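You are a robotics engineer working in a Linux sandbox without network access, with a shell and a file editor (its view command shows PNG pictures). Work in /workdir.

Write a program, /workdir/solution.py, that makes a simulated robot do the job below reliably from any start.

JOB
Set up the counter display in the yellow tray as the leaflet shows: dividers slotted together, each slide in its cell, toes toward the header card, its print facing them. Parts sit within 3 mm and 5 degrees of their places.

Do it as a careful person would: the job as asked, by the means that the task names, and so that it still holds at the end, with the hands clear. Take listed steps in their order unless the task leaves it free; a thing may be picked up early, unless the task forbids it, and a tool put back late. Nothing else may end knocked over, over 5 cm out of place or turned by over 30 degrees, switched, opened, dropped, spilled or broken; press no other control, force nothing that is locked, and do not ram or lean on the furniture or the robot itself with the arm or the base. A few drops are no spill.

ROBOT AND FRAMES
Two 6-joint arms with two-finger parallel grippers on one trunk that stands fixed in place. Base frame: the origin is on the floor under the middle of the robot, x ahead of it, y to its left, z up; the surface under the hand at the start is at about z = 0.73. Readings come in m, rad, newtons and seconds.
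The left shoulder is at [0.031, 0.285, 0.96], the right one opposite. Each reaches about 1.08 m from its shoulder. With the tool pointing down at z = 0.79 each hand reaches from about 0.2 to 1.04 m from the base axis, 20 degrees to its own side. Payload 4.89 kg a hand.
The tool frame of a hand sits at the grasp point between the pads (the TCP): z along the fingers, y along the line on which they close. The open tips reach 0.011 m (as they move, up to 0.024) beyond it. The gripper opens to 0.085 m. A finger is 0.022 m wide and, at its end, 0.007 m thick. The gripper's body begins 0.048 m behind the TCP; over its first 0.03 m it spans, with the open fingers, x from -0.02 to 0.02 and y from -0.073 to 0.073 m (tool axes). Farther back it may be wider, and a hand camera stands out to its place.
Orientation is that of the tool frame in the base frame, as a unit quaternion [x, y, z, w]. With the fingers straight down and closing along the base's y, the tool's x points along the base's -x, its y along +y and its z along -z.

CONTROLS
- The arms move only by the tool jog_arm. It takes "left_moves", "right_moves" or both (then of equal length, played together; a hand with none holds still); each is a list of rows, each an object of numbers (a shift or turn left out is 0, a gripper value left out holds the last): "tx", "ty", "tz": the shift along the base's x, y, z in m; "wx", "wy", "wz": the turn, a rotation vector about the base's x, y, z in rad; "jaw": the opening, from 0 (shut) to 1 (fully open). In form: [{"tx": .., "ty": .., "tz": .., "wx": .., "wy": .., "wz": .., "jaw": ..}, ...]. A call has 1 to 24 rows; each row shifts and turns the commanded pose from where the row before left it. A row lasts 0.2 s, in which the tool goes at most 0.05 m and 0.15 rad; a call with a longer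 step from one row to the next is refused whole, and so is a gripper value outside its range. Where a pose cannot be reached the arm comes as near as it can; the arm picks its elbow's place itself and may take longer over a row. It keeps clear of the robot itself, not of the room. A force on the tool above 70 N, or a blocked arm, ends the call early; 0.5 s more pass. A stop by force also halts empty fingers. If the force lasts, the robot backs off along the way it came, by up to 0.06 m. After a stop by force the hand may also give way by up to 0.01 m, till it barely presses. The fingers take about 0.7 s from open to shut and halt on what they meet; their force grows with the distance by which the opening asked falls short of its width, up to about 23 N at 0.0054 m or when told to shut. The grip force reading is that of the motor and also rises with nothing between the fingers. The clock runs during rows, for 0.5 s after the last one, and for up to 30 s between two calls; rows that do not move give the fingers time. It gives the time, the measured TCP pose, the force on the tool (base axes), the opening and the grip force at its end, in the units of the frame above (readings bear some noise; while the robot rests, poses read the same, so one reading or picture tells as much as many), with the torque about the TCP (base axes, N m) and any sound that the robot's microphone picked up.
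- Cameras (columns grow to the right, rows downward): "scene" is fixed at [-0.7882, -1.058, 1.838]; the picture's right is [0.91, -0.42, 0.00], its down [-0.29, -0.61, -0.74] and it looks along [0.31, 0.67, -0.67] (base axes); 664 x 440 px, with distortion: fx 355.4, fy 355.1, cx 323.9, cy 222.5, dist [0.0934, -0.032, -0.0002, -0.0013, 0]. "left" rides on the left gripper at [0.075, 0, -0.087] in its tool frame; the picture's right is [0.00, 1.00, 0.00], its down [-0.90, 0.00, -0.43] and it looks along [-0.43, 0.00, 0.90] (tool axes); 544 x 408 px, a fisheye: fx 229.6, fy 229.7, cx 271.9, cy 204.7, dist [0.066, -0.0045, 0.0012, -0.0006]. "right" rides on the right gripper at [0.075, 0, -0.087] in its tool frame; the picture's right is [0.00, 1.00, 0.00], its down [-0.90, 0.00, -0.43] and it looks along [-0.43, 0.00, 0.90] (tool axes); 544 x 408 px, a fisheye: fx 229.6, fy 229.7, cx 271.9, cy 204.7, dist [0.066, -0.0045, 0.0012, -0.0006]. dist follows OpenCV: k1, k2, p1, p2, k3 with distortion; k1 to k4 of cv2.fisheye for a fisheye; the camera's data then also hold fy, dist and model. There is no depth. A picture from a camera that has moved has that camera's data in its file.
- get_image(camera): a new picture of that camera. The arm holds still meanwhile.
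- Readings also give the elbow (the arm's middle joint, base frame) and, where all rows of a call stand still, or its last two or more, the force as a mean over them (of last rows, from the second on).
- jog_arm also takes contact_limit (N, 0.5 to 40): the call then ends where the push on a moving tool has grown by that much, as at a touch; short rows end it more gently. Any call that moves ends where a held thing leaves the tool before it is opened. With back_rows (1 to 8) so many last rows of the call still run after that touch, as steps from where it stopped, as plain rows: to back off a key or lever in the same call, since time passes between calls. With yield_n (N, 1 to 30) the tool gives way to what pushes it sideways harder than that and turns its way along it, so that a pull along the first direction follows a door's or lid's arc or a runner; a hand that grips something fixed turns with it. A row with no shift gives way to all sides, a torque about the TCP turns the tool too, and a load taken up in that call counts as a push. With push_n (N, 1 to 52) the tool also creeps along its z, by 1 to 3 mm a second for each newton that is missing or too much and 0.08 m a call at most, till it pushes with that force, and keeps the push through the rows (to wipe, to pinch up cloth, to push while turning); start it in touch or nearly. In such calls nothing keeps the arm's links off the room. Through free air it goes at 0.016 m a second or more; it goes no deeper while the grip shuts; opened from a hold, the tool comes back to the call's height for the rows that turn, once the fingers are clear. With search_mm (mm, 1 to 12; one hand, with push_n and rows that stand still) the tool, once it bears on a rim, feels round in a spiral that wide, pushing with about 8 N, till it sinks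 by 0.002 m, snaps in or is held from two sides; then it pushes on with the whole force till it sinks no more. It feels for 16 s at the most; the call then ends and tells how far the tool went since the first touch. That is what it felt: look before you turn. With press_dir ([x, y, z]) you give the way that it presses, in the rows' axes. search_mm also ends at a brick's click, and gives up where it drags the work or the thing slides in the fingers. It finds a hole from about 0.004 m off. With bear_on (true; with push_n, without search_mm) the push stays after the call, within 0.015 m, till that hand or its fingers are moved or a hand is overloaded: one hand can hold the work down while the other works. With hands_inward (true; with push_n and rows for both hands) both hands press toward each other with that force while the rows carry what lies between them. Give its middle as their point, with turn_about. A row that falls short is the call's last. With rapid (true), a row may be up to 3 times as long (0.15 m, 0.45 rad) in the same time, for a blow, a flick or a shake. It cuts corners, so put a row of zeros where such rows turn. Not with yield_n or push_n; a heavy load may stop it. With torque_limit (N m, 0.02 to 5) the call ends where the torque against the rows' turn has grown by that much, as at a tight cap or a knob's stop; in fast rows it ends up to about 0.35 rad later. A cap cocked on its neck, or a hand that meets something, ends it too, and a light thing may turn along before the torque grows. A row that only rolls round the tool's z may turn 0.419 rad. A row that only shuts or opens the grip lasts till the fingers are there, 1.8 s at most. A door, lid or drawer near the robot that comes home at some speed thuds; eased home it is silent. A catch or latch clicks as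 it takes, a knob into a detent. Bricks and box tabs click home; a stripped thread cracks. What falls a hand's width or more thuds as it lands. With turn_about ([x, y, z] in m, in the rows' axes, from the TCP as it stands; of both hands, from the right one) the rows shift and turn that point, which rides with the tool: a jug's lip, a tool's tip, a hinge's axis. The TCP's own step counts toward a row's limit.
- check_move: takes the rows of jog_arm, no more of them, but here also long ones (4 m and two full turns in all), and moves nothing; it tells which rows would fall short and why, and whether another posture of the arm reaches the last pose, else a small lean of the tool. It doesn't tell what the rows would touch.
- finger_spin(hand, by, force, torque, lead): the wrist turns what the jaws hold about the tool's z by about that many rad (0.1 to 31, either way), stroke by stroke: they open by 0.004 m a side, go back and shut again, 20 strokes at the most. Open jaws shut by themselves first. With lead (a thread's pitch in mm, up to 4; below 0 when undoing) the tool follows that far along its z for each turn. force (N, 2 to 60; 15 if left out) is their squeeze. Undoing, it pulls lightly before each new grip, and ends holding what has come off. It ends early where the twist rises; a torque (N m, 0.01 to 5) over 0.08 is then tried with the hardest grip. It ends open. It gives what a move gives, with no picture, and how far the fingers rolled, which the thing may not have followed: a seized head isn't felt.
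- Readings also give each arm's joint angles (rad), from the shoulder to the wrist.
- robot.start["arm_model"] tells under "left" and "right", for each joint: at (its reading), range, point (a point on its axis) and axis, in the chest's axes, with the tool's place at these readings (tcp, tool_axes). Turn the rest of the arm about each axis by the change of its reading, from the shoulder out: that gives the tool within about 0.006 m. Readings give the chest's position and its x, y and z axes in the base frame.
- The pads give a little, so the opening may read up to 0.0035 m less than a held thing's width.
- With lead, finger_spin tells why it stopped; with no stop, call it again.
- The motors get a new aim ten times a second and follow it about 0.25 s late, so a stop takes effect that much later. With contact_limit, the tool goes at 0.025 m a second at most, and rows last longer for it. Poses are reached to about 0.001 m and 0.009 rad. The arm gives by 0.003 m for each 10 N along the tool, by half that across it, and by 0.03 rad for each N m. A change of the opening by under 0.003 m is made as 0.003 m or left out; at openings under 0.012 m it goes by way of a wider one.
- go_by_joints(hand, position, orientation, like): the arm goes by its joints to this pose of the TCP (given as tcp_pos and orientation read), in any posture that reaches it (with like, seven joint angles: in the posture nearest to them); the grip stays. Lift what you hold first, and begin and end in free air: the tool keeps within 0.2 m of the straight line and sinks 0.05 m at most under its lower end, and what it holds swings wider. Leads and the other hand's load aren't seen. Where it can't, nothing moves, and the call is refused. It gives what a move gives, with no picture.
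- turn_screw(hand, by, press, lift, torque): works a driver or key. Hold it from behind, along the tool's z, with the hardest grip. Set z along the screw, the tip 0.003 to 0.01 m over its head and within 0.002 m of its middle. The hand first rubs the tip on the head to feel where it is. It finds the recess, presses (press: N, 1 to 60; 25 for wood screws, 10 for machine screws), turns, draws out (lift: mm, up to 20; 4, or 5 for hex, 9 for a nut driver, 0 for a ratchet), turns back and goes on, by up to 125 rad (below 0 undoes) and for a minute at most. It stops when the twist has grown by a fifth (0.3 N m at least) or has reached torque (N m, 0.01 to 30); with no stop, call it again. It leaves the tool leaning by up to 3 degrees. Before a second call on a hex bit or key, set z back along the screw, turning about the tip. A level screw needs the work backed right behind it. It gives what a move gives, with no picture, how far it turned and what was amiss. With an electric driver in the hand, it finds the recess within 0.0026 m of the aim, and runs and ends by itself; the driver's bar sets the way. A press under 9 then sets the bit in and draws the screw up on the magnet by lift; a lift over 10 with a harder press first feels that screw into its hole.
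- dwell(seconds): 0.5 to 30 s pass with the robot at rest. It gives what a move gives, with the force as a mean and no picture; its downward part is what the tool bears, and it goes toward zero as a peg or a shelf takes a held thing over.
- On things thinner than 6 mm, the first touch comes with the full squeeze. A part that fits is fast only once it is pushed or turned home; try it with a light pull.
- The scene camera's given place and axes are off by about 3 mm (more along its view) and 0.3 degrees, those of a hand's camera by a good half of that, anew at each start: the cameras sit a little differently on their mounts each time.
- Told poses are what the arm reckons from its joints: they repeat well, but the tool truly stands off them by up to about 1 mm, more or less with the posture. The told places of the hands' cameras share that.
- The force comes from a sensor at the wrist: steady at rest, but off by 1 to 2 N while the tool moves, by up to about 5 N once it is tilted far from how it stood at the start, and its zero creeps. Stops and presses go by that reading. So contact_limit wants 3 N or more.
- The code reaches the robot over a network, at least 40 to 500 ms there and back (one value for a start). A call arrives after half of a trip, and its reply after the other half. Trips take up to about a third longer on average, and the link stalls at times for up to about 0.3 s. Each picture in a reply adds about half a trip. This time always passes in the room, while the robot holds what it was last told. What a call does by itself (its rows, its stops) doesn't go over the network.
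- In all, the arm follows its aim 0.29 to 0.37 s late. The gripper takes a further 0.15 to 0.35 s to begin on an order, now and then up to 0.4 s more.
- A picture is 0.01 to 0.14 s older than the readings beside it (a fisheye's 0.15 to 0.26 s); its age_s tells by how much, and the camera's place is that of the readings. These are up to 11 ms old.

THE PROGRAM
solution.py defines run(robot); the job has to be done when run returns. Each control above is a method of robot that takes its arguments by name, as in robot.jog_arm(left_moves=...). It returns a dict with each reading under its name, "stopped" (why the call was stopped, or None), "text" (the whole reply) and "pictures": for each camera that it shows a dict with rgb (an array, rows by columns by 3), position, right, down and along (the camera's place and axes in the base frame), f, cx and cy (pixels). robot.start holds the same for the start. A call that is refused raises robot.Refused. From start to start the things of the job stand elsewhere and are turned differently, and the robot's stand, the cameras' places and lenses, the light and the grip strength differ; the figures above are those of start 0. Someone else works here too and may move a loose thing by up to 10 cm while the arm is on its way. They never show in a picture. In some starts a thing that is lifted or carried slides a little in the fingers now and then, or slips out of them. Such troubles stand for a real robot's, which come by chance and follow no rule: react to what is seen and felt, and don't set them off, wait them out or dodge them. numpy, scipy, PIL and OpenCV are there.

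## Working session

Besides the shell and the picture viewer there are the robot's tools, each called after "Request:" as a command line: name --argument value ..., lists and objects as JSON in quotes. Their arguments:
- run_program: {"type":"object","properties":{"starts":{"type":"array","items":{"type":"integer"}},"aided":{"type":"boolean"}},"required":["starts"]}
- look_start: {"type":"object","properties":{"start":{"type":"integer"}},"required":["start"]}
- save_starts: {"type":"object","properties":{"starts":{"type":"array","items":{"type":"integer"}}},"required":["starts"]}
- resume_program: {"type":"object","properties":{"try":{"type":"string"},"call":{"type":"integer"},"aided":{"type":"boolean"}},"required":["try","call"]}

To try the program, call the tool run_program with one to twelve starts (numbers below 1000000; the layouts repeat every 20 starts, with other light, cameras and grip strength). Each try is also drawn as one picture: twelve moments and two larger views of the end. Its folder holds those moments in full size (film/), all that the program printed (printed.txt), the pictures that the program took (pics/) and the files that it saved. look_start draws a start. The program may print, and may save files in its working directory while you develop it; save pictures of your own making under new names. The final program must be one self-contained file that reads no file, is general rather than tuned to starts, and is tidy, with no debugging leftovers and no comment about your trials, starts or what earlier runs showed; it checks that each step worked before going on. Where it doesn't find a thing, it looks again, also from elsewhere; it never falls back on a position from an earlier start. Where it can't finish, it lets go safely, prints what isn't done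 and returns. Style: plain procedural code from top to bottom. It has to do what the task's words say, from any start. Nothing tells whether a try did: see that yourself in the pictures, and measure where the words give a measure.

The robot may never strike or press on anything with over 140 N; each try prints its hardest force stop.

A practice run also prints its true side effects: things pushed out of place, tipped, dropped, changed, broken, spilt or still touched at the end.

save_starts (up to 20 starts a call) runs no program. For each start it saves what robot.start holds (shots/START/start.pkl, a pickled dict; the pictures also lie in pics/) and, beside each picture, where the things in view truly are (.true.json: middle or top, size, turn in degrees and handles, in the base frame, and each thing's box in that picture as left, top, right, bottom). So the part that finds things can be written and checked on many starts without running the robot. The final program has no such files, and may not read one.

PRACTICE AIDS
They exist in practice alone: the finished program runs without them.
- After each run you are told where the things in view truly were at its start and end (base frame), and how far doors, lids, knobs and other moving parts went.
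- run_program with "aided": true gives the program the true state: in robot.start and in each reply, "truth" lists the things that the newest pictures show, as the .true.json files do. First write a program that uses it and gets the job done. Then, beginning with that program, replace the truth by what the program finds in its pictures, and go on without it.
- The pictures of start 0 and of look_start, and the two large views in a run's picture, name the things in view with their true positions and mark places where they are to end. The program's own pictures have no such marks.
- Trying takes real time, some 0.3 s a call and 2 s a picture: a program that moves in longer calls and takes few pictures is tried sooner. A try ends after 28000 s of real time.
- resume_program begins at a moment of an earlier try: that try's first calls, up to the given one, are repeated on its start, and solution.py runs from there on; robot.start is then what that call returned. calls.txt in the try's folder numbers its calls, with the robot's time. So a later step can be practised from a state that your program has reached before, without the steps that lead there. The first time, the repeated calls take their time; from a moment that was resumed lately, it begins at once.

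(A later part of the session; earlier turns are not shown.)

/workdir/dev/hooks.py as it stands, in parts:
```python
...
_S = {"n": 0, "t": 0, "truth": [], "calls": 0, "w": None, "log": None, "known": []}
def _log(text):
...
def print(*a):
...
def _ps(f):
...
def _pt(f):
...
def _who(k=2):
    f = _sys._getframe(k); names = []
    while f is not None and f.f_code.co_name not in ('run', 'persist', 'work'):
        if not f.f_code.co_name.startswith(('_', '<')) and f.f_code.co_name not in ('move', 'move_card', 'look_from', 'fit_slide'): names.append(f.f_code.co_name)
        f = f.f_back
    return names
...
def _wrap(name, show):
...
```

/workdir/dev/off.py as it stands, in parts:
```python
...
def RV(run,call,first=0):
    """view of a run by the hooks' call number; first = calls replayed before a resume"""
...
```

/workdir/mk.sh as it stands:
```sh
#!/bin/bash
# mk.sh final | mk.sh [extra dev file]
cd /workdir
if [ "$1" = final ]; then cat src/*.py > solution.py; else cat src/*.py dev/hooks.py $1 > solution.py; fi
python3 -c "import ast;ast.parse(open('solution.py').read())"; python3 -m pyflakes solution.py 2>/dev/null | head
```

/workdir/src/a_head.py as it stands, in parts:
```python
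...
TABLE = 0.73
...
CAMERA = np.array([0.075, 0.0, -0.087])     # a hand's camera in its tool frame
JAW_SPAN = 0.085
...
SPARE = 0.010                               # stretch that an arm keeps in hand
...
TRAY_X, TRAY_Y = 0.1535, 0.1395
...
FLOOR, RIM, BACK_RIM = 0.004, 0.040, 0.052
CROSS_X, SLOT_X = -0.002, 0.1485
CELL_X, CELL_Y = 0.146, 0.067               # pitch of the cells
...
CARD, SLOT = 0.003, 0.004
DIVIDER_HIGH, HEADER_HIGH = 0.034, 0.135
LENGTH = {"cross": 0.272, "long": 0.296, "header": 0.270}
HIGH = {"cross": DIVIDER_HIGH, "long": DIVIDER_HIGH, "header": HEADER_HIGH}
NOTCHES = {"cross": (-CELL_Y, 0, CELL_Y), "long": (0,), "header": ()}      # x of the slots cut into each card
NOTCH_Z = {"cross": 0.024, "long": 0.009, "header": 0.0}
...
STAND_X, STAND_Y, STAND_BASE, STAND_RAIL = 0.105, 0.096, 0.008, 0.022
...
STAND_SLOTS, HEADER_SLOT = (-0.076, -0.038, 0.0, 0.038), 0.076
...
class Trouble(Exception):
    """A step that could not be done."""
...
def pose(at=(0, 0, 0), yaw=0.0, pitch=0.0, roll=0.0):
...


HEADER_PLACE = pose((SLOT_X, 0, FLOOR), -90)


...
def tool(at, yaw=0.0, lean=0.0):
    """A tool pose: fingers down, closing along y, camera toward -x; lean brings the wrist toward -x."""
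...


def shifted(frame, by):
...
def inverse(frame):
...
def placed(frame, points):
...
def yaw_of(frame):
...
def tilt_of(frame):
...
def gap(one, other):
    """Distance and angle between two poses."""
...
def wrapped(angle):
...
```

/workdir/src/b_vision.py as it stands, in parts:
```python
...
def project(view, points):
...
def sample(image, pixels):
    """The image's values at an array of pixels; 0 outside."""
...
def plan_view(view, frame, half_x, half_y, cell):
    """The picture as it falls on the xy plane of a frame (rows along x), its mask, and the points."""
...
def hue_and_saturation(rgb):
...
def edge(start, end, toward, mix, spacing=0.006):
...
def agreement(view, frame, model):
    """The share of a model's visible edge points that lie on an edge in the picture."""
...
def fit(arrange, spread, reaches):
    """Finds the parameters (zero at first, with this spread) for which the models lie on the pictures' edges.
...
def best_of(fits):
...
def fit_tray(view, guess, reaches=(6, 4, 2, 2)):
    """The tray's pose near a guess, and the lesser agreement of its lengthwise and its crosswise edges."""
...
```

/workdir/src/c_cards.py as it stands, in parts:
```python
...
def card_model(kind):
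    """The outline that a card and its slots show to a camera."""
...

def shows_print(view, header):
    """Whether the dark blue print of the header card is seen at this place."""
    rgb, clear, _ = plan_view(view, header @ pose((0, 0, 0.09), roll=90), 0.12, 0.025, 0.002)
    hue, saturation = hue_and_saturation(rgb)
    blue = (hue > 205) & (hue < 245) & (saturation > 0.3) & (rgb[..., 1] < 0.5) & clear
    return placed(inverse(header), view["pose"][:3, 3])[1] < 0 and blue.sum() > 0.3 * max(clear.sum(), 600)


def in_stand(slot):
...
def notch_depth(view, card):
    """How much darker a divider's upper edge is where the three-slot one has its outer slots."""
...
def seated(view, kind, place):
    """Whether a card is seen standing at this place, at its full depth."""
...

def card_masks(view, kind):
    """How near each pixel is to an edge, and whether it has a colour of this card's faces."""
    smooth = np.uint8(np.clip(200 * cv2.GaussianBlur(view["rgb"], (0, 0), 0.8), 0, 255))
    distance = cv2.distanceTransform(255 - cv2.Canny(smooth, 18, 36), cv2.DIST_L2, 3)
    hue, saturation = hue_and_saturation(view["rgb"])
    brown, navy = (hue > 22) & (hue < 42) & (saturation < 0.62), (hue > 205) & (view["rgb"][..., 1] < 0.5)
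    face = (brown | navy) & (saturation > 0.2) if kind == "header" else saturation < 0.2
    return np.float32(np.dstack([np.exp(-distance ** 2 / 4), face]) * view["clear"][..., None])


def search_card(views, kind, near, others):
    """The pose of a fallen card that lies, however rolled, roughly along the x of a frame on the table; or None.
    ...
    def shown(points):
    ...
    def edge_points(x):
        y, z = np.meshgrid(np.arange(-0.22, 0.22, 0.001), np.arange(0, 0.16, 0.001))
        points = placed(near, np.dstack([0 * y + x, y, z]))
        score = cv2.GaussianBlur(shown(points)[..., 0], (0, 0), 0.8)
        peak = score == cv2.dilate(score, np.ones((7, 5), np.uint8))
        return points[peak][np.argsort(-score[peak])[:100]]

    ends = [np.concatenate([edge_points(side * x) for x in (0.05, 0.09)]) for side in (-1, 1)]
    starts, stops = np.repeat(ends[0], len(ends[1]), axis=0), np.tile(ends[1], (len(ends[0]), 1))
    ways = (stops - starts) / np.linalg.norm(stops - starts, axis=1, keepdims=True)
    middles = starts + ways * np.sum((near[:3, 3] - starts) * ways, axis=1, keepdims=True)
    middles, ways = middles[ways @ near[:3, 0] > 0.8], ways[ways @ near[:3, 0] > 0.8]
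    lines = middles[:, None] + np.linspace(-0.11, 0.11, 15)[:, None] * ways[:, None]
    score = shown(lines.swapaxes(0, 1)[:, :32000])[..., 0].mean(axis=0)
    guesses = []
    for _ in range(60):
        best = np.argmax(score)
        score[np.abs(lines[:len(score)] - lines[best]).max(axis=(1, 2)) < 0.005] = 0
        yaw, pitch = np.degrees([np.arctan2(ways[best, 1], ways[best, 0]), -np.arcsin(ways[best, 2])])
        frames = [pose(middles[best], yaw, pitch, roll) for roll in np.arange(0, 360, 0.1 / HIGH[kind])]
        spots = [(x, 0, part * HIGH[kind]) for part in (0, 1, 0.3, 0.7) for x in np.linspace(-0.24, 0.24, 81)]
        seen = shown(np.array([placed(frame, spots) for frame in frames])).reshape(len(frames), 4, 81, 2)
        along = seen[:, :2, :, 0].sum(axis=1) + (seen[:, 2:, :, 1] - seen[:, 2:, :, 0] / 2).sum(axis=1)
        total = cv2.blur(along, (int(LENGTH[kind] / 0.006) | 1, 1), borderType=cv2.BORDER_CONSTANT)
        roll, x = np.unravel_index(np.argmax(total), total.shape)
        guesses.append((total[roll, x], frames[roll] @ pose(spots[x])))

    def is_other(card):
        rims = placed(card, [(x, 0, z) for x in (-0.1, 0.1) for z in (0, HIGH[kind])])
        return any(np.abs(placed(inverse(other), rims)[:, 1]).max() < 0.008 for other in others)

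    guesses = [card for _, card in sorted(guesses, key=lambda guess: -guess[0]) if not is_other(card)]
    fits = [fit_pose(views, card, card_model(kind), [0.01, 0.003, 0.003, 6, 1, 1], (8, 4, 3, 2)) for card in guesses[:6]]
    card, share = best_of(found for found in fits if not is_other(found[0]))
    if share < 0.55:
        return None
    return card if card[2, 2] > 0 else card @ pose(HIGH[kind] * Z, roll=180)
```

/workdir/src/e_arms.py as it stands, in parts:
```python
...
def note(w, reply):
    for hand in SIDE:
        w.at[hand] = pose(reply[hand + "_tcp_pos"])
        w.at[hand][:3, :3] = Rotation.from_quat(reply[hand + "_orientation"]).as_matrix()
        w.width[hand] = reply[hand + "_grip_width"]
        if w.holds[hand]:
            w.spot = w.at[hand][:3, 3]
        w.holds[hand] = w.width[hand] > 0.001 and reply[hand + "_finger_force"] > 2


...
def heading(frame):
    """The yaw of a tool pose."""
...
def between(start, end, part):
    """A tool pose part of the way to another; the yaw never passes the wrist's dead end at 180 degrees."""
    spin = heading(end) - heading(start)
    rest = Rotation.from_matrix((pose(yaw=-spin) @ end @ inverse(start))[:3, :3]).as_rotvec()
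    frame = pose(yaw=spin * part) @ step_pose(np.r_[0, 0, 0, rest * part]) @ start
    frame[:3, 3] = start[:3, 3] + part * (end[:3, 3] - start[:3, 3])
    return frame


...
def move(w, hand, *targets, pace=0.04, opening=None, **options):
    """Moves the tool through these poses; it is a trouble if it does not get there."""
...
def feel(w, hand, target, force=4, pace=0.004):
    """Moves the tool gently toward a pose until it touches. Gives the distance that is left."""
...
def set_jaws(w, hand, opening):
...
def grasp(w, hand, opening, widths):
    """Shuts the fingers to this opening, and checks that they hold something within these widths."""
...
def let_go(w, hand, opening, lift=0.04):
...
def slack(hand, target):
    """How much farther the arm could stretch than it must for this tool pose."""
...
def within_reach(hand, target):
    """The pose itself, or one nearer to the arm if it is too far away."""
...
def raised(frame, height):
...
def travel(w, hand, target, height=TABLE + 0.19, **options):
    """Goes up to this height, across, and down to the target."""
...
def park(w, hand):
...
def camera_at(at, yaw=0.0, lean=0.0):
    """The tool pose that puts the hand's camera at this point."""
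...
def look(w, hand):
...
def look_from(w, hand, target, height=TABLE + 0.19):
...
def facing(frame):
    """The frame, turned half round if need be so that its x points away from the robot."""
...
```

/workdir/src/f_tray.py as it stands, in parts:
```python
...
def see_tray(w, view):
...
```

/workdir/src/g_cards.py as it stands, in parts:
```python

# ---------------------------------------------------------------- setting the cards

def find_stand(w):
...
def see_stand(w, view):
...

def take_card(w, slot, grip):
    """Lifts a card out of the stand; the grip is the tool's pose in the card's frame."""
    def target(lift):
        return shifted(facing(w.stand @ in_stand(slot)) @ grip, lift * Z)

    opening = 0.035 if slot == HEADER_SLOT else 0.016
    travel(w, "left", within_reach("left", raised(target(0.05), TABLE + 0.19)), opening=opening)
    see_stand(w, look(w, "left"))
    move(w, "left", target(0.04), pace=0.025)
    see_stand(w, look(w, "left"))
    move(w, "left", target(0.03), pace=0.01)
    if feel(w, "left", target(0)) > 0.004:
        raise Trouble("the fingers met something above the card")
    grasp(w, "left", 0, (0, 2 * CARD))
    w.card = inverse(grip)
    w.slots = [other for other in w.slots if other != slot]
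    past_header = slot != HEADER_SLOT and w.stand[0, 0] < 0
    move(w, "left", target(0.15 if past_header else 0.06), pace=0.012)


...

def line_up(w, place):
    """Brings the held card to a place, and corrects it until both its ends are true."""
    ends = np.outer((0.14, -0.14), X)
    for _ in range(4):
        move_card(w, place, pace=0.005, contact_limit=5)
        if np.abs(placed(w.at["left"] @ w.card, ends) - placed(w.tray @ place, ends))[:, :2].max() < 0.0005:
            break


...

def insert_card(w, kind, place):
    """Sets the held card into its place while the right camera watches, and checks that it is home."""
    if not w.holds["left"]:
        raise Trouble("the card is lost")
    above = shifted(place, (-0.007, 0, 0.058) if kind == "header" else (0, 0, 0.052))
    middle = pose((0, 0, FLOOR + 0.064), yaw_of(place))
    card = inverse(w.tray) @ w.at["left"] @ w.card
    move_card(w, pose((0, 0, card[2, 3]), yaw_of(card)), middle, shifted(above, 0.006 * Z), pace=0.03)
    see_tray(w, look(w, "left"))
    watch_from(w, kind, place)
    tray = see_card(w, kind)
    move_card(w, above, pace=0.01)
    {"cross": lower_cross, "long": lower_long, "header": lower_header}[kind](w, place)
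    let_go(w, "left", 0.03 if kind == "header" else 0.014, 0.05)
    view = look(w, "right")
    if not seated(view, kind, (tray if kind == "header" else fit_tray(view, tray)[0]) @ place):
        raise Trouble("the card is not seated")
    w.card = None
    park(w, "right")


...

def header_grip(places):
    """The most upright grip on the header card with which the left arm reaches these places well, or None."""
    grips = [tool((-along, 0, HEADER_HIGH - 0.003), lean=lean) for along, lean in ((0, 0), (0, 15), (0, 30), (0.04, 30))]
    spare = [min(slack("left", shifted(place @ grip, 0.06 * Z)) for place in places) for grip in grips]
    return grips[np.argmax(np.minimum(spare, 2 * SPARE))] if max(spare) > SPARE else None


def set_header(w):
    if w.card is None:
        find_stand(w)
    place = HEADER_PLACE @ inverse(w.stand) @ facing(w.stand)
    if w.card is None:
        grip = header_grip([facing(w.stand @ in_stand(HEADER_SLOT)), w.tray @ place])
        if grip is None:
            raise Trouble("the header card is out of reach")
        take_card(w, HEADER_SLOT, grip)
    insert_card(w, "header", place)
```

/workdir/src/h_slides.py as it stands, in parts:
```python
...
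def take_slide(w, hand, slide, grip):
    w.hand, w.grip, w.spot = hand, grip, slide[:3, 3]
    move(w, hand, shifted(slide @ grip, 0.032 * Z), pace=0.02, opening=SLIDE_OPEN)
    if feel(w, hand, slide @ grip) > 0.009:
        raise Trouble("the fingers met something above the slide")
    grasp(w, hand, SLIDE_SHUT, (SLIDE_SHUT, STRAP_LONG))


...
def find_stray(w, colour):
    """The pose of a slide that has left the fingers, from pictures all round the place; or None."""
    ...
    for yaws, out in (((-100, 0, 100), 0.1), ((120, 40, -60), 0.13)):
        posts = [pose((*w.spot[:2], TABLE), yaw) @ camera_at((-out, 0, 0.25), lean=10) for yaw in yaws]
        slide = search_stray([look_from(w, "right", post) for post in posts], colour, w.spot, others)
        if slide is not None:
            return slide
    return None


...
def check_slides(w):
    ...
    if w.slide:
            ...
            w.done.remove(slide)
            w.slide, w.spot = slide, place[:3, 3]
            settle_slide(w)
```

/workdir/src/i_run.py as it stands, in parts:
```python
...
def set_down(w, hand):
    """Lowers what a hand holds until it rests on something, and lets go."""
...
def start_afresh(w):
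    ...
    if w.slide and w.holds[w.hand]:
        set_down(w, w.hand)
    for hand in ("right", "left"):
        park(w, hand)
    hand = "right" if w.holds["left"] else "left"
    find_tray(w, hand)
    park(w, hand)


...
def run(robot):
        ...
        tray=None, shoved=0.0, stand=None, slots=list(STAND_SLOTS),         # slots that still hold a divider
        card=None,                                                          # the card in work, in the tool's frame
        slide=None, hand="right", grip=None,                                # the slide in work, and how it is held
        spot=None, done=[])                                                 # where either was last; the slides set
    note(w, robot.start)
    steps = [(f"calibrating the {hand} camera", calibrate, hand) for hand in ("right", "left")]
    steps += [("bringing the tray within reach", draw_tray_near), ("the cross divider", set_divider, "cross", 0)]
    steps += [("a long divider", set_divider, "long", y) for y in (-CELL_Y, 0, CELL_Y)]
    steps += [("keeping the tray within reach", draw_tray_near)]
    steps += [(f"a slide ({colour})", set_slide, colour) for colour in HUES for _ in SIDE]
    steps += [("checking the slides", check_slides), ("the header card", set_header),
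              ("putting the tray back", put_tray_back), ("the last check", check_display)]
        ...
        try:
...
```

View /tmp/a.png

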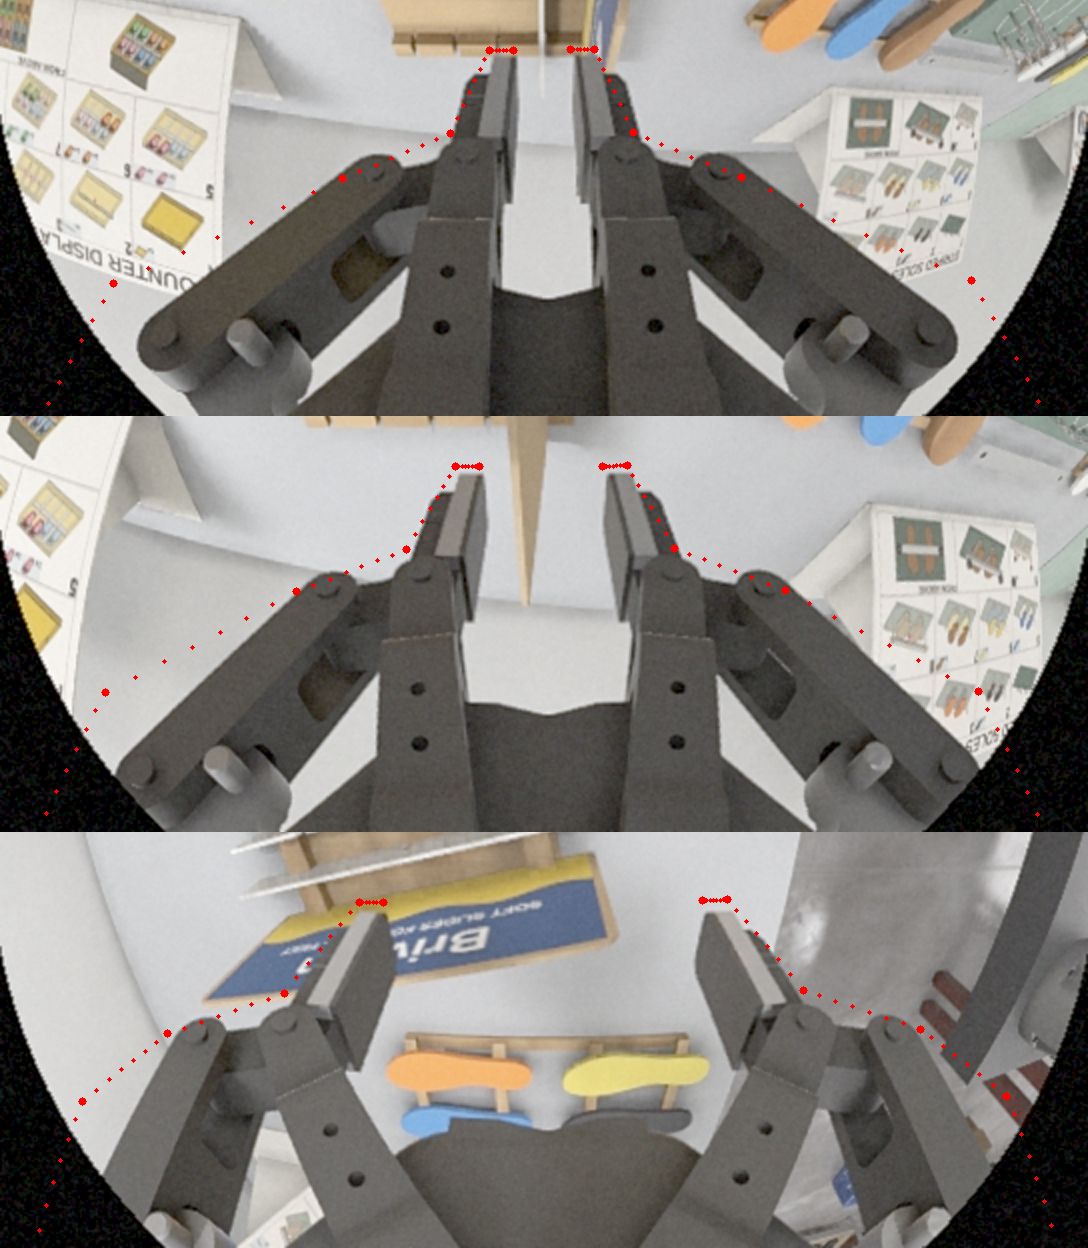

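```bash
cd /workdir && python3 - <<'E'
def sub(p,a,b,n=1):
    s=open(p).read(); assert a in s,(p,a); open(p,'w').write(s.replace(a,b))
# ---- vision
sub('src/c_cards.py','np.argsort(-score[peak])[:100]','np.argsort(-score[peak])[:90]')
sub('src/c_cards.py','''    score = shown(lines.swapaxes(0, 1)[:, :32000])[..., 0].mean(axis=0)
''','''    score = shown(lines)[..., 0].mean(axis=1)
''')
sub('src/c_cards.py','lines[:len(score)] - lines[best]','lines - lines[best]')
sub('src/c_cards.py','''    if share < 0.55:
        return None
    return card if card[2, 2] > 0 else card @ pose(HIGH[kind] * Z, roll=180)
''','''    return right_way_up(views, kind, card) if share > 0.55 else None
''')
sub('src/c_cards.py','''def shows_print(view, header):
    """Whether the dark blue print of the header card is seen at this place."""
    rgb, clear, _ = plan_view(view, header @ pose((0, 0, 0.09), roll=90), 0.12, 0.025, 0.002)
    hue, saturation = hue_and_saturation(rgb)
    blue = (hue > 205) & (hue < 245) & (saturation > 0.3) & (rgb[..., 1] < 0.5) & clear
    return placed(inverse(header), view["pose"][:3, 3])[1] < 0 and blue.sum() > 0.3 * max(clear.sum(), 600)
''','''def print_colour(rgb):
    """Where a picture has the dark blue of the header card's print."""
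    hue, saturation = hue_and_saturation(rgb)
    return (hue > 205) & (hue < 245) & (saturation > 0.3) & (rgb[..., 1] < 0.5)


def shows_print(view, header):
    """Whether the print of the header card is seen at this place."""
    rgb, clear, _ = plan_view(view, header @ pose((0, 0, 0.09), roll=90), 0.12, 0.025, 0.002)
    in_front = placed(inverse(header), view["pose"][:3, 3])[1] < 0
    return in_front and np.sum(print_colour(rgb) & clear) > 0.3 * max(clear.sum(), 600)
''')
sub('src/c_cards.py','''    brown, navy = (hue > 22) & (hue < 42) & (saturation < 0.62), (hue > 205) & (view["rgb"][..., 1] < 0.5)
    face = (brown | navy) & (saturation > 0.2) if kind == "header" else saturation < 0.2
''','''    brown = (hue > 22) & (hue < 42) & (saturation > 0.2) & (saturation < 0.62)
    face = brown | print_colour(view["rgb"]) if kind == "header" else saturation < 0.2
''')
sub('src/c_cards.py','''def card_masks(''','''def upside_evidence(view, kind, card):
    """How clearly a picture shows the card's slots, or its print, where this pose has them."""
    toward = placed(inverse(card), view["pose"][:3, 3]) - HIGH[kind] / 2 * Z
    square_on = toward[1] / np.linalg.norm(toward)
    if kind == "header":
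        rgb = plan_view(view, card @ pose(HIGH[kind] / 2 * Z, roll=90), 0.12, 0.06, 0.002)[0]
        return square_on * (0.15 - print_colour(rgb).mean())
    x, z = np.meshgrid(np.arange(-10, 11) * 0.001, NOTCH_Z[kind] + np.arange(-4, 5) * 0.001)
    depths = []
    for notch in NOTCHES[kind]:
        spots = np.dstack([notch + x, 0 * x + np.sign(square_on) * CARD / 2, z])
        row = sample(view["rgb"], project(view, placed(card, spots))).mean(axis=0)
        depths.append(np.linalg.norm(row[7:-7] - (row[1:8] + row[13:-1]) / 2, axis=1).max())
    return abs(square_on) * np.mean(depths)


def right_way_up(views, kind, card):
    """The card's pose, turned over about its length if the pictures say so. In doubt its upper edge is the top."""
    return max((card, card @ pose(HIGH[kind] * Z, roll=180)),
               key=lambda way: 0.02 * way[2, 2] + np.mean([upside_evidence(view, kind, way) for view in views]))


def card_masks(''')
# ---- arms
sub('src/e_arms.py','''        if w.holds[hand]:
            w.spot = w.at[hand][:3, 3]
''','''        if w.holds[hand] and hand == w.hand:
            w.spot = w.at[hand] @ inverse(w.grip)
''')
sub('src/e_arms.py','''    spin = heading(end) - heading(start)
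''','''    spin = heading(end) - heading(start) if min(tilt_of(start), tilt_of(end)) > 110 else 0
''')
# ---- slides
sub('src/h_slides.py','w.hand, w.grip, w.spot = hand, grip, slide[:3, 3]','w.hand, w.grip, w.spot = hand, grip, slide')
sub('src/h_slides.py','pose((*w.spot[:2], TABLE), yaw)','pose((*w.spot[:2, 3], TABLE), yaw)')
sub('src/h_slides.py','colour, w.spot, others','colour, w.spot[:3, 3], others')
sub('src/h_slides.py','w.slide, w.spot = slide, place[:3, 3]','w.slide, w.spot = slide, place')
s=open('src/g_cards.py').read()
head=s[:s.index('def take_card')]
low=s[s.index('def line_up'):s.index('def insert_card')].replace('w.at["left"] @ w.card','w.at["left"] @ inverse(w.grip)')
new=head.replace('setting the cards','taking the cards')+'''def header_grip(places):
    """The most upright grip on the header card with which the left arm reaches these places well, or None."""
    grips = [tool((-along, 0, HEADER_HIGH - 0.003), lean=lean)
             for along, lean in ((0, 0), (0, 15), (0, 30), (0.04, 30))]
    spare = [min(slack("left", shifted(place @ grip, 0.06 * Z)) for place in places) for grip in grips]
    return grips[np.argmax(np.minimum(spare, 2 * SPARE))] if max(spare) > SPARE else None


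def top_grip(kind, place):
    """The tool's pose in a card's frame for setting it into this place."""
    if kind != "header":
        return tool((0 if kind == "cross" else -0.022, 0, DIVIDER_HIGH + 0.005))
    grip = header_grip([place])
    if grip is None:
        raise Trouble("the header card's slot is out of reach")
    return grip


def take_from_stand(w, kind, place):
    view = find_stand(w)
    forward = inverse(w.stand) @ facing(w.stand)
    slot, grip, opening = HEADER_SLOT, top_grip(kind, place), 0.016
    if kind == "header":
        grip, opening = header_grip([w.stand @ in_stand(slot) @ forward, place @ forward]), 0.035
        if grip is None:
            raise Trouble("the header card is out of reach")
    elif kind == "cross":
        slot = max(w.slots, key=lambda slot: notch_depth(view, w.stand @ in_stand(slot)))
    else:
        slot = w.slots[0]
    if slot == STAND_SLOTS[-1]:
        grip = tool((0.008 - LENGTH[kind] / 2, 0, DIVIDER_HIGH + 0.008), lean=28)

    def target(lift):
        return shifted(w.stand @ in_stand(slot) @ forward @ grip, lift * Z)

    travel(w, "left", within_reach("left", raised(target(0.05), TABLE + 0.19)), opening=opening)
    see_stand(w, look(w, "left"))
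    move(w, "left", target(0.04), pace=0.025)
    see_stand(w, look(w, "left"))
    move(w, "left", target(0.03), pace=0.01)
    if feel(w, "left", target(0)) > 0.004:
        raise Trouble("the fingers met something above the card")
    grasp(w, "left", 0, (0, 2 * CARD))
    w.card, w.hand, w.grip = kind, "left", forward @ grip
    w.slots = [other for other in w.slots if other != slot]
    lift_card(w)


def lift_card(w):
    """Raises the card until it is clear of the tray, and of the header card if that stands in its way."""
    corners = [(side * LENGTH[w.card] / 2, 0, z) for side in (1, -1) for z in (0, HIGH[w.card])]
    lowest = placed(w.at["left"] @ inverse(w.grip), corners)[:, 2].min()
    clear = TABLE + (0.16 if w.card != "header" and w.stand[0, 0] < 0 else 0.068)
    move(w, "left", shifted(w.at["left"], max(0.05, clear - lowest) * Z), pace=0.012)


def held(w, card):
    """The tool pose that brings the held card to this pose."""
    if not w.holds[w.hand]:
        raise Trouble("the card slipped out of the fingers")
    return card @ w.grip


def watch_from(w, spot, yaw):
    """Brings the right camera to where it sees a card over this spot, looking along this yaw of the tray."""
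    post = pose((*spot[:2], TABLE), yaw_of(facing(w.tray)) + yaw) @ camera_at((-0.28, 0, 0.22), lean=38)
    travel(w, "right", post, opening=JAW_SPAN)


def see_card(w):
    """Finds how the card lies in the left fingers. Gives the tray's pose in the same picture."""
    view = look(w, "right")
    tray, share = fit_tray(view, w.tray)
    if share < 0.3:
        raise Trouble("the tray is not where it was")
    fingers, model = tray @ inverse(w.tray) @ w.at["left"], card_model(w.card)

    def fitted(slip, pivot):
        def card_at(values):
            return fingers @ pose(values[:3] + slip * X, pitch=values[3] + pivot) @ inverse(w.grip)

        card = card_at(fit(lambda values: [(view, card_at(values), model)], [0.005, 0.0003, 0.005, 4], (8, 4, 2, 2)))
        return card, agreement(view, card, model)

    card, share = fitted(0, 0)
    if share < 0.75:
        card, share = best_of(fitted(slip, pivot) for slip in (-0.012, 0, 0.012) for pivot in range(-24, 25, 6))
    if share < 0.55:
        raise Trouble("the card was not seen in the fingers")
    w.grip = inverse(right_way_up([view], w.card, card)) @ fingers
    return tray


# ---------------------------------------------------------------- picking up a fallen card

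def other_cards(w):
    """The kinds and poses of the cards that stand in the tray or in the stand."""
    cards = [(kind, w.tray @ place) for kind, place in w.cards]
    cards += [("long", w.stand @ in_stand(slot)) for slot in w.slots]
    return cards + [("header", w.stand @ in_stand(HEADER_SLOT))] * (w.card != "header")


def find_fallen_card(w):
    near = pose((*w.spot[:2, 3], TABLE), yaw_of(w.spot))
    yaw = (yaw_of(near) + 135) % 180 - 45
    others = [card for _, card in other_cards(w)]
    for posts in (((-0.2, 0.24, 15), (-0.08, 0.3, -5), (0.04, 0.3, -20)),
                  ((-0.14, 0.22, 10), (-0.02, 0.26, -15), (0.12, 0.3, -35))):
        views = [look_from(w, "left", pose(near[:3, 3], yaw) @ camera_at((x, 0, z), lean=lean)) for x, z, lean in posts]
        card = search_card(views, w.card, near, others)
        if card is not None:
            return card
    raise Trouble("the fallen card was not found")


def obstacles(w):
    """Boxes round all that stands near a fallen card; each is a frame, half its length and width, and its top."""
    boxes = [(w.tray, (2, 2, 0)), (w.tray, (TRAY_X, TRAY_Y, 0.047 if w.done else FLOOR)),
             (w.stand, (0.11, STAND_Y, STAND_BASE))]
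    for side in (1, -1):
        boxes += [(w.tray @ pose(side * 0.148 * X), (0.0055, TRAY_Y, BACK_RIM if side > 0 else RIM)),
                  (w.tray @ pose(side * 0.136 * Y), (TRAY_X, 0.0035, RIM)),
                  (w.stand @ pose(side * 0.095 * X), (0.01, STAND_Y, STAND_RAIL))]
    return boxes + [(card, (LENGTH[kind] / 2, HIGH[kind] / 12, HIGH[kind])) for kind, card in other_cards(w)]


def crowding(boxes, target, opening):
    """How far a hand comes within 4 mm of these boxes, on its way to this pose and there."""
    half = opening / 2
    profile = [(0.011, half, 0.021), (0.011, half + 0.007, 0.021), (0.011, half + 0.014, 0.009),
               (0.011, half + 0.014, -0.016), (0.014, half + 0.031, -0.024), (0.02, 0.066, -0.07), (0.04, 0.066, -0.1)]
    profile = np.concatenate([np.linspace(a, b, 6) for a, b in zip(profile, profile[1:])])
    points = np.concatenate([profile * (x, y, 1) for x in (-1, 0, 1) for y in (-1, 1)]
                            + [CAMERA + 0.022 * np.array(list(product((-1, 0, 1), repeat=3)))])
    points = placed(target, np.concatenate([points, points - 0.02 * Z, points - 0.04 * Z]))
    total = 0
    for frame, size in boxes:
        x, y, z = placed(inverse(frame), points).T
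        total += max(0, 0.004 - (np.stack([np.abs(x), np.abs(y), z], -1) - size).max(axis=1).min())
    return total


def card_grips(kind):
    """Ways to take a card, by its faces or across its edges. Each is the tool's pose in the card's frame
    before and after the fingers have turned the card square to them, the opening, and how much it is disliked."""
    end = LENGTH[kind] / 2 - 0.018
    spots = [*product((-0.1, -0.033, 0.033, 0.1), (-28, 0, 28)), (-end, 28), (-end, 0), (end, 0), (end, -28)]
    for (along, lean), yaw, side in product(spots, (0, 180), (1, -1)):
        middle = pose((along, 0, HIGH[kind] / 2))
        hand = pose(pitch=-lean) @ tool((0, 0, 0), yaw)
        dislike = 100 * abs(along) + abs(lean) / 4
        rim = middle @ pose(roll=90 - 90 * side) @ pose((HIGH[kind] / 2 - 0.01) * Z)
        for askew in range(-45, 46, 15):
            before, after = (rim @ pose(roll=roll) @ hand @ pose(-0.014 * Z) for roll in (askew, 0))
            yield before, after, 0.018 + abs(askew) * 0.0003, dislike + abs(askew) + 10 * (side < 0)
        if kind != "header":
            pinch = middle @ pose(roll=90 * side) @ hand @ pose(-0.021 * Z)
            yield pinch, pinch, DIVIDER_HIGH + 0.011, dislike + 20


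def take_fallen_card(w, card):
    """Takes a card, however it lies, with the best grip that has not failed on it yet."""
    boxes, choices = obstacles(w), []
    for before, after, opening, dislike in card_grips(w.card):
        target = card @ before
        if (tilt_of(target) > 118 and abs(heading(target)) < 140 and slack("left", shifted(target, 0.1 * Z)) > SPARE
                and not any(np.all(np.less(gap(target, missed), (0.015, 10))) for missed in w.missed)):
            cost = dislike + (180 - tilt_of(target)) / 2 + 8000 * crowding(boxes, target, opening)
            choices.append((cost, target, after, opening))
    if not choices:
        raise Trouble("the card lies so that it cannot be taken")
    _, target, grip, opening = min(choices, key=lambda choice: choice[0])
    across_edges = opening > DIVIDER_HIGH
    w.hand, w.grip, w.spot = "left", grip, card
    w.missed.append(target)
    ready = target @ pose(-0.035 * Z)
    travel(w, "left", within_reach("left", raised(ready, TABLE + 0.19)), opening=opening)
    move(w, "left", ready, pace=0.005, contact_limit=4)
    if feel(w, "left", target @ pose(0.004 * across_edges * Z), 3, 0.002) > 0.006:
        raise Trouble("the fingers met something beside the card")
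    grasp(w, "left", 0, (DIVIDER_HIGH - 0.005, DIVIDER_HIGH + 0.003) if across_edges else (0, opening - 0.004))
    lift_card(w)
    w.missed = []


def presenting(w, middle, yaw):
    """The left tool's pose, from above and with this heading, that holds the card level with its middle here."""
    grip = pose(-HIGH[w.card] / 2 * Z) @ w.grip
    level = pose(roll=-np.degrees(np.arctan2(grip[1, 2], -grip[2, 2]))) @ grip
    return pose(middle, yaw - heading(level)) @ level


def pass_to_right(w):
    """The right hand takes the card by its near end, with the fingers along it."""
    half, middle = LENGTH[w.card] / 2, pose(HIGH[w.card] / 2 * Z)
    over_tray = w.tray[:3, 3] + (0.068 + HIGH[w.card] / 2) * Z
    move(w, "left", shifted(w.at["left"], (over_tray - (w.spot @ middle)[:3, 3]) * (1, 1, 0)), pace=0.03)
    move(w, "left", presenting(w, over_tray, yaw_of(facing(w.tray))), pace=0.02)
    watch_from(w, over_tray, 100)
    see_card(w)
    park(w, "right")
    centre, yaw = placed(PASSING, half * X), yaw_of(PASSING)
    turn = 0 if presenting(w, (0, 0, 0), 0)[0, 3] > -0.04 else -180
    route = [presenting(w, centre, swing) for swing in np.linspace(0, yaw + turn, 5)]
    move(w, "left", *route, PASSING @ pose(roll=20) @ inverse(PASSING) @ route[-1], pace=0.03)
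    card = w.spot @ middle
    end = card @ pose(yaw=0 if card[:3, 0] @ PASSING[:3, 0] > 0 else 180) @ tool((0.002 - half, 0, 0), lean=90)
    move(w, "right", PASSING @ tool(-0.06 * X, lean=90), end @ pose(-0.06 * Z), opening=0.03)
    if not w.holds["left"] or feel(w, "right", end) > 0.004:
        raise Trouble("the right fingers missed the card's end")
    grasp(w, "right", 0, (0, 2 * CARD))
    w.hand, w.grip = "right", inverse(w.spot) @ w.at["right"]
    set_jaws(w, "left", w.width["left"] + 0.026)
    move(w, "left", w.at["left"] @ pose(-0.07 * Z), pace=0.02)


def pass_to_left(w, place):
    """The right hand rolls the card upright, and the left one takes it by its upper edge."""
    backward = w.grip[0, 3] > 0
    card = PASSING @ pose((LENGTH[w.card] / 2, 0, -HIGH[w.card] / 2), 180 * backward)
    move(w, "right", held(w, card), pace=0.02)
    grip = pose(yaw=180 * (backward and w.card != "header")) @ top_grip(w.card, place)
    travel(w, "left", shifted(w.spot @ grip, 0.05 * Z), max(w.at["left"][2, 3], TABLE + 0.4), opening=0.03)
    if not w.holds["right"] or feel(w, "left", w.spot @ grip) > 0.004:
        raise Trouble("the left fingers missed the card")
    grasp(w, "left", 0, (0, 2 * CARD))
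    w.hand, w.grip = "left", grip
    set_jaws(w, "right", 0.03)
    move(w, "right", w.at["right"] @ pose(-0.07 * Z), pace=0.02)
    park(w, "right")


# ---------------------------------------------------------------- setting the cards

def holding(w, place):
    return held(w, w.tray @ place)


def move_card(w, *places, **options):
    move(w, "left", *[holding(w, place) for place in places], **options)


'''+low+'''def as_held(w, place):
    """The place, turned half round for a divider if that suits the left hand; None if the grip is unfit for it."""
    places = [place] if w.card == "header" else [place, place @ pose(yaw=180)]
    place = min(places, key=lambda way: abs(wrapped(heading(holding(w, way)) + 45)))
    target = holding(w, shifted(place, 0.058 * Z))
    return place if w.hand == "left" and tilt_of(target) > 140 and slack("left", target) > 0 else None


def insert_card(w, place):
    """Sets the held card into its place while the right camera watches, and checks that it is home."""
    above = shifted(place, (-0.007, 0, 0.058) if w.card == "header" else (0, 0, 0.052))
    card = inverse(w.tray) @ w.spot
    move(w, "left", shifted(w.at["left"], (w.tray - w.spot)[:3, 3] * (1, 1, 0)), pace=0.03)
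    move_card(w, pose((0, 0, FLOOR + 0.064), yaw_of(place)), shifted(above, 0.006 * Z), pace=0.03)
    see_tray(w, look(w, "left"))
    spot = (w.tray @ place)[:3, 3]
    if w.card == "long":
        watch_from(w, spot, 100)
    else:
        near_side = spot[0] < w.tray[0, 3] - 0.1
        watch_from(w, spot, 125 if near_side else np.degrees(np.arccos(min(1, (spot[0] - 0.29) / 0.28))))
    tray = see_card(w)
    if as_held(w, place) is None:
        raise Trouble("the card is held askew")
    move_card(w, above, pace=0.01)
    {"cross": lower_cross, "long": lower_long, "header": lower_header}[w.card](w, place)
    let_go(w, "left", 0.03 if w.card == "header" else 0.014, 0.05)
    view = look(w, "right")
    if not seated(view, w.card, (tray if w.card == "header" else fit_tray(view, tray)[0]) @ place):
        raise Trouble("the card is not seated")


def lies_at(kind, card, place):
    """Whether a card's pose is its place; a divider may be turned half round."""
    ends = [(side * LENGTH[kind] / 2, 0, HIGH[kind] / 2) for side in (1, -1)]
    ways = (0,) if kind == "header" else (0, 180)
    off = min(np.abs(placed(card @ pose(yaw=way), ends) - placed(place, ends)).max() for way in ways)
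    return off < (0.0035 if kind == "header" else 0.0025) and card[2, 2] > 0.99


def set_card(w, kind, place):
    if w.card is None:
        take_from_stand(w, kind, w.tray @ place)
    elif not w.holds[w.hand]:
        card = find_fallen_card(w)
        if not lies_at(kind, card, w.tray @ place):
            take_fallen_card(w, card)
    if w.holds[w.hand]:
        if as_held(w, place) is None:
            if w.hand == "left":
                pass_to_right(w)
            pass_to_left(w, w.tray @ place)
        if as_held(w, place) is None:
            raise Trouble("the card's place is out of reach")
        insert_card(w, as_held(w, place))
    w.cards.append((kind, place))
    w.card = None
    park(w, "right")
'''
new=new.replace("    card = inverse(w.tray) @ w.spot\n","")
open('src/g_cards.py','w').write(new)
sub('src/a_head.py','''HEADER_PLACE = pose((SLOT_X, 0, FLOOR), -90)
''','''HEADER_PLACE = pose((SLOT_X, 0, FLOOR), -90)        # in the tray's frame
PASSING = pose((0.55, 0.05, TABLE + 0.28), 45)      # a card passes between the hands along this frame's x
''')
sub('src/i_run.py','''        card=None,                                                          # the card in work, in the tool's frame
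        slide=None, hand="right", grip=None,                                # the slide in work, and how it is held
        spot=None, done=[])                                                 # where either was last; the slides set
''','''        card=None, slide=None,                                              # the thing in work
        hand="right", grip=np.eye(4), spot=None,                            # how it is held, and where it was last
        missed=[], cards=[], done=[])                                       # failed grips; the cards and slides set
''')
sub('src/i_run.py','''("the cross divider", set_divider, "cross", 0)]
    steps += [("a long divider", set_divider, "long", y) for y in (-CELL_Y, 0, CELL_Y)]
''','''
              ("the cross divider", set_card, "cross", pose((CROSS_X, 0, FLOOR), 90))]
    steps += [("a long divider", set_card, "long", pose((CROSS_X, y, FLOOR))) for y in (-CELL_Y, 0, CELL_Y)]
''')
sub('src/i_run.py','draw_tray_near), \n','draw_tray_near),\n')
sub('src/i_run.py','("the header card", set_header)','("the header card", set_card, "header", HEADER_PLACE)')
sub('src/i_run.py','''        set_down(w, w.hand)
    for hand''','''        set_down(w, w.hand)
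    if w.card and w.holds["right"]:
        w.hand, w.grip = "right", inverse(w.spot) @ w.at["right"]
        return let_go(w, "left", JAW_SPAN, 0.06)
    for hand''')
E
cat >> dev/hooks.py <<'E'
_wrap('search_card', lambda out, v, k, *a: 'CARD ' + (_ps(out @ pose(HIGH[k] / 2 * Z)) if out is not None else 'None'))
_wrap('see_card', lambda out, w: 'GRIP %s intray %s' % (_ps(w.grip), _ps(inverse(w.tray) @ w.at["left"] @ inverse(w.grip))))
_wrap('right_way_up', lambda out, views, k, c: 'WAYUP kept %s %.3f %.3f' % (out is c, *[np.mean([upside_evidence(v, k, x) for v in views]) for x in (c, c @ pose(HIGH[k] * Z, roll=180))]))
E
./mk.sh; cat > /tmp/a.py <<'E'
exec(open('/workdir/dev/off.py').read())
import re
for d in sorted(glob.glob('/workdir/runs/013_start*')):
    run=(13,int(d.split('start')[-1])); L=open(d+'/log.txt').read(); out=[]
    for m in re.finditer(r'^ *(\d+) +\d+ see_card<insert_card: fit \[(\S+) (\S+) (\S+)\] y(\S+) p(\S+) r(\S+) sh(\S+)',L,re.M):
        k=re.findall(r"=== \d+ set_(?:divider \('(\w+)|(header))",L[:m.start()])[-1]; k=k[0] or k[1]
        c=pose(np.array(m.groups()[1:4],float)/1000,*map(float,m.groups()[4:7])); v=RV(run,int(m[1]))
        out.append('%s %.2f/%.2f(%.2f)'%(k[0],upside_evidence(v,k,c),upside_evidence(v,k,c@pose(HIGH[k]*Z,roll=180)),agreement(v,c,card_model(k))))
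    print(run,' '.join(out))
vs=[RV(16,c) for c in (33,35,37,39)]
for c in (pose((0.8497,0.0503,0.7769),11.47,17.33,-83.1)@pose(-0.017*Z),): print([[round(upside_evidence(v,'long',x),3) for v in vs] for x in (c,c@pose(0.034*Z,roll=180))])
E
python3 /tmp/a.py
```

```text
(13, 101) c 0.32/0.03(0.88) l 0.24/0.04(0.99) l 0.37/0.04(0.91) l 0.55/0.02(0.99) h 0.20/-0.20(0.93)
(13, 103) c 0.43/0.02(0.96) l 0.24/0.05(0.98) l 0.57/0.06(0.92) l 0.68/0.02(0.90) h 0.21/-0.21(0.98)
(13, 104) c 0.55/0.05(0.93) l 0.24/0.06(0.98) l 0.53/0.05(0.93) l 0.53/0.02(0.96) l 0.55/0.02(0.93) l 0.76/0.04(0.97) h 0.21/-0.21(0.94) h 0.21/-0.21(0.92)
(13, 105) c 0.33/0.04(0.95) l 0.54/0.03(0.97) l 0.36/0.04(0.89)
(13, 106) c 0.40/0.02(0.90) l 0.19/0.05(0.96) l 0.36/0.03(0.93) l 0.21/0.04(0.97) l 0.49/0.02(0.87) h 0.16/-0.16(0.93)
(13, 107) c 0.31/0.02(0.92) l 0.22/0.03(0.91) l 0.34/0.04(0.90) l 0.41/0.01(0.87) h 0.17/-0.17(0.95)
[[np.float64(0.017), np.float64(0.006), np.float64(0.021), np.float64(0.014)], [np.float64(0.644), np.float64(0.416), np.float64(0.598), np.float64(0.37)]]
```

```bash
cd /workdir && cat > dev/drops.py <<'E'

# deliberate card drops, to exercise the recovery
_D = {"rng": None, "left": 0, "phase": 0, "seen": 0}
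_SKIP = globals().get("_SKIP", ("set_slide", "check_slides", "check_display"))
_jog2 = jog
def jog(w, hand, steps, opening=None, **k):
    who = _who(1)
    if _D["left"] and w.card and hand == "left" and w.holds["left"] and opening is None and who[1:2] in (["lift_card"], ["insert_card"]):
        _D["seen"] += 1
        if _D["seen"] > _D["phase"]:
            n = int(len(steps) * _D["rng"].uniform(0.5 if who[1] == "lift_card" else 0.0, 1)); _D["left"] -= 1
            _D["seen"] = 0; _D["phase"] = _D["rng"].choice([1, 1, 2])
            rows = [dict(zip(("tx", "ty", "tz", "wx", "wy", "wz"), map(float, s))) for s in list(steps[:n + 4]) + [np.zeros(6)] * 3][:24]
            rows[min(n, len(rows) - 3)]["jaw"] = (w.width["left"] + 0.012) / JAW_SPAN
            note(w, w.robot.jog_arm(left_moves=rows)); _log('DROP in %s row %d of %d at %s' % (who[1], n, len(steps), _pt(w.at["left"])))
            note(w, w.robot.jog_arm(left_moves=[{"tz": 0.0}] * 2))
            return "dropped on purpose"
    return _jog2(w, hand, steps, opening, **k)
_persist2 = persist
def persist(w, step, *a):
    if step.__name__ in _SKIP: _S["step"] += 1; return
    if step.__name__ == "set_card":
        _D["rng"] = np.random.default_rng(int(abs(w.robot.start["left_tcp_pos"][0]) * 1e4) + _S["step"] + 1000 * globals().get("_SEED", 0))
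        _D.update(left=globals().get("_N", 1), seen=0, phase=_D["rng"].choice([0, 1, 1, 1, 1, 2, 2, 3]))
    return _persist2(w, step, *a)
E
sed -i "s/'move', 'move_card', 'look_from', 'fit_slide')/'move', 'move_card', 'look_from', 'fit_slide')/" dev/hooks.py; ./mk.sh dev/drops.py
```

```text
(no output)
```

Request:
run_program --starts '[108]' --aided true

```text
start 108: the program ran to its end; ended at 956 s after 335 calls; force stops 0; side effects: none; picture: runs/017_start108/film.png
truly, at the start (base frame, m): display tray middle [0.74, -0.013, 0.756], turned -92.0 degrees; three-slot divider middle [0.863, 0.279, 0.755], turned -15.0 degrees; one-slot divider middle [0.873, 0.316, 0.755], turned -15.0 degrees; one-slot divider middle [0.853, 0.243, 0.755], turned -15.0 degrees; one-slot divider middle [0.843, 0.206, 0.755], turned -15.0 degrees; header card middle [0.882, 0.35, 0.805], turned -15.0 degrees; blue slide middle [0.817, -0.289, 0.752], turned -86.0 degrees; blue slide middle [0.624, -0.373, 0.752], turned -91.0 degrees; pink slide middle [0.941, -0.466, 0.752], turned -85.0 degrees; pink slide middle [0.637, -0.216, 0.752], turned -89.0 degrees; orange slide middle [0.691, -0.49, 0.752], turned 120.0 degrees; orange slide middle [0.794, -0.202, 0.752], turned -89.0 degrees; green slide middle [0.648, -0.291, 0.752], turned -91.0 degrees; green slide middle [0.804, -0.366, 0.752], turned -94.0 degrees; yellow sole layer middle [0.655, 0.544, 0.745], turned -90.0 degrees; black sole layer middle [0.655, 0.632, 0.745], turned -90.0 degrees
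truly, at the end (base frame, m): display tray middle [0.773, -0.081, 0.78], turned -88.0 degrees; three-slot divider middle [0.771, -0.081, 0.775], turned -88.0 degrees; one-slot divider middle [0.773, -0.012, 0.78], turned 2.0 degrees; one-slot divider middle [0.771, -0.081, 0.775], turned 2.0 degrees; one-slot divider middle [0.773, -0.147, 0.787], turned 2.0 degrees; header card middle [0.882, 0.349, 0.805], turned -16.0 degrees; blue slide middle [0.817, -0.289, 0.752], turned -86.0 degrees; blue slide middle [0.624, -0.373, 0.752], turned -91.0 degrees; pink slide middle [0.941, -0.466, 0.752], turned -85.0 degrees; pink slide middle [0.637, -0.216, 0.752], turned -88.0 degrees; orange slide middle [0.691, -0.49, 0.752], turned 120.0 degrees; orange slide middle [0.794, -0.202, 0.752], turned -89.0 degrees; green slide middle [0.648, -0.291, 0.752], turned -91.0 degrees; green slide middle [0.804, -0.366, 0.752], turned -94.0 degrees; yellow sole layer middle [0.655, 0.544, 0.745], turned -90.0 degrees; black sole layer middle [0.655, 0.632, 0.745], turned -90.0 degrees
33 Trying again: the left hand did not get to its place (dropped on purpose).
50 Trying again: the left fingers did not get hold.
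73 Trying again: the left hand did not get to its place (stopped in row 8 (left hand): the held thing left the tool; the commanded pose is now the measured one).
137 Trying again: the left hand did not get to its place (dropped on purpose).
198 Trying again: the left hand did not get to its place (dropped on purpose).
266 Trying again: the left hand did not get to its place (dropped on purpose).
286 Trying again: the tray is not where it was.
293 Trying again: the tray was not found.
300 Trying again: the tray was not found.
307 Trying again: the tray was not found.
314 Trying again: the tray was not found.
321 Trying again: the tray was not found.
328 Stopped: the tray was not found. Not done: a long divider, keeping the tray within reach, a slide (blue), a slide (blue), a slide (pink), a slide (pink), a slide (orange), a slide (orange), a slide (green), a slide (green), checking the slides, the header card, putting the tray back, the last check.
335 END real 1416 s, sim 956 s, calls 335, looks 79
```

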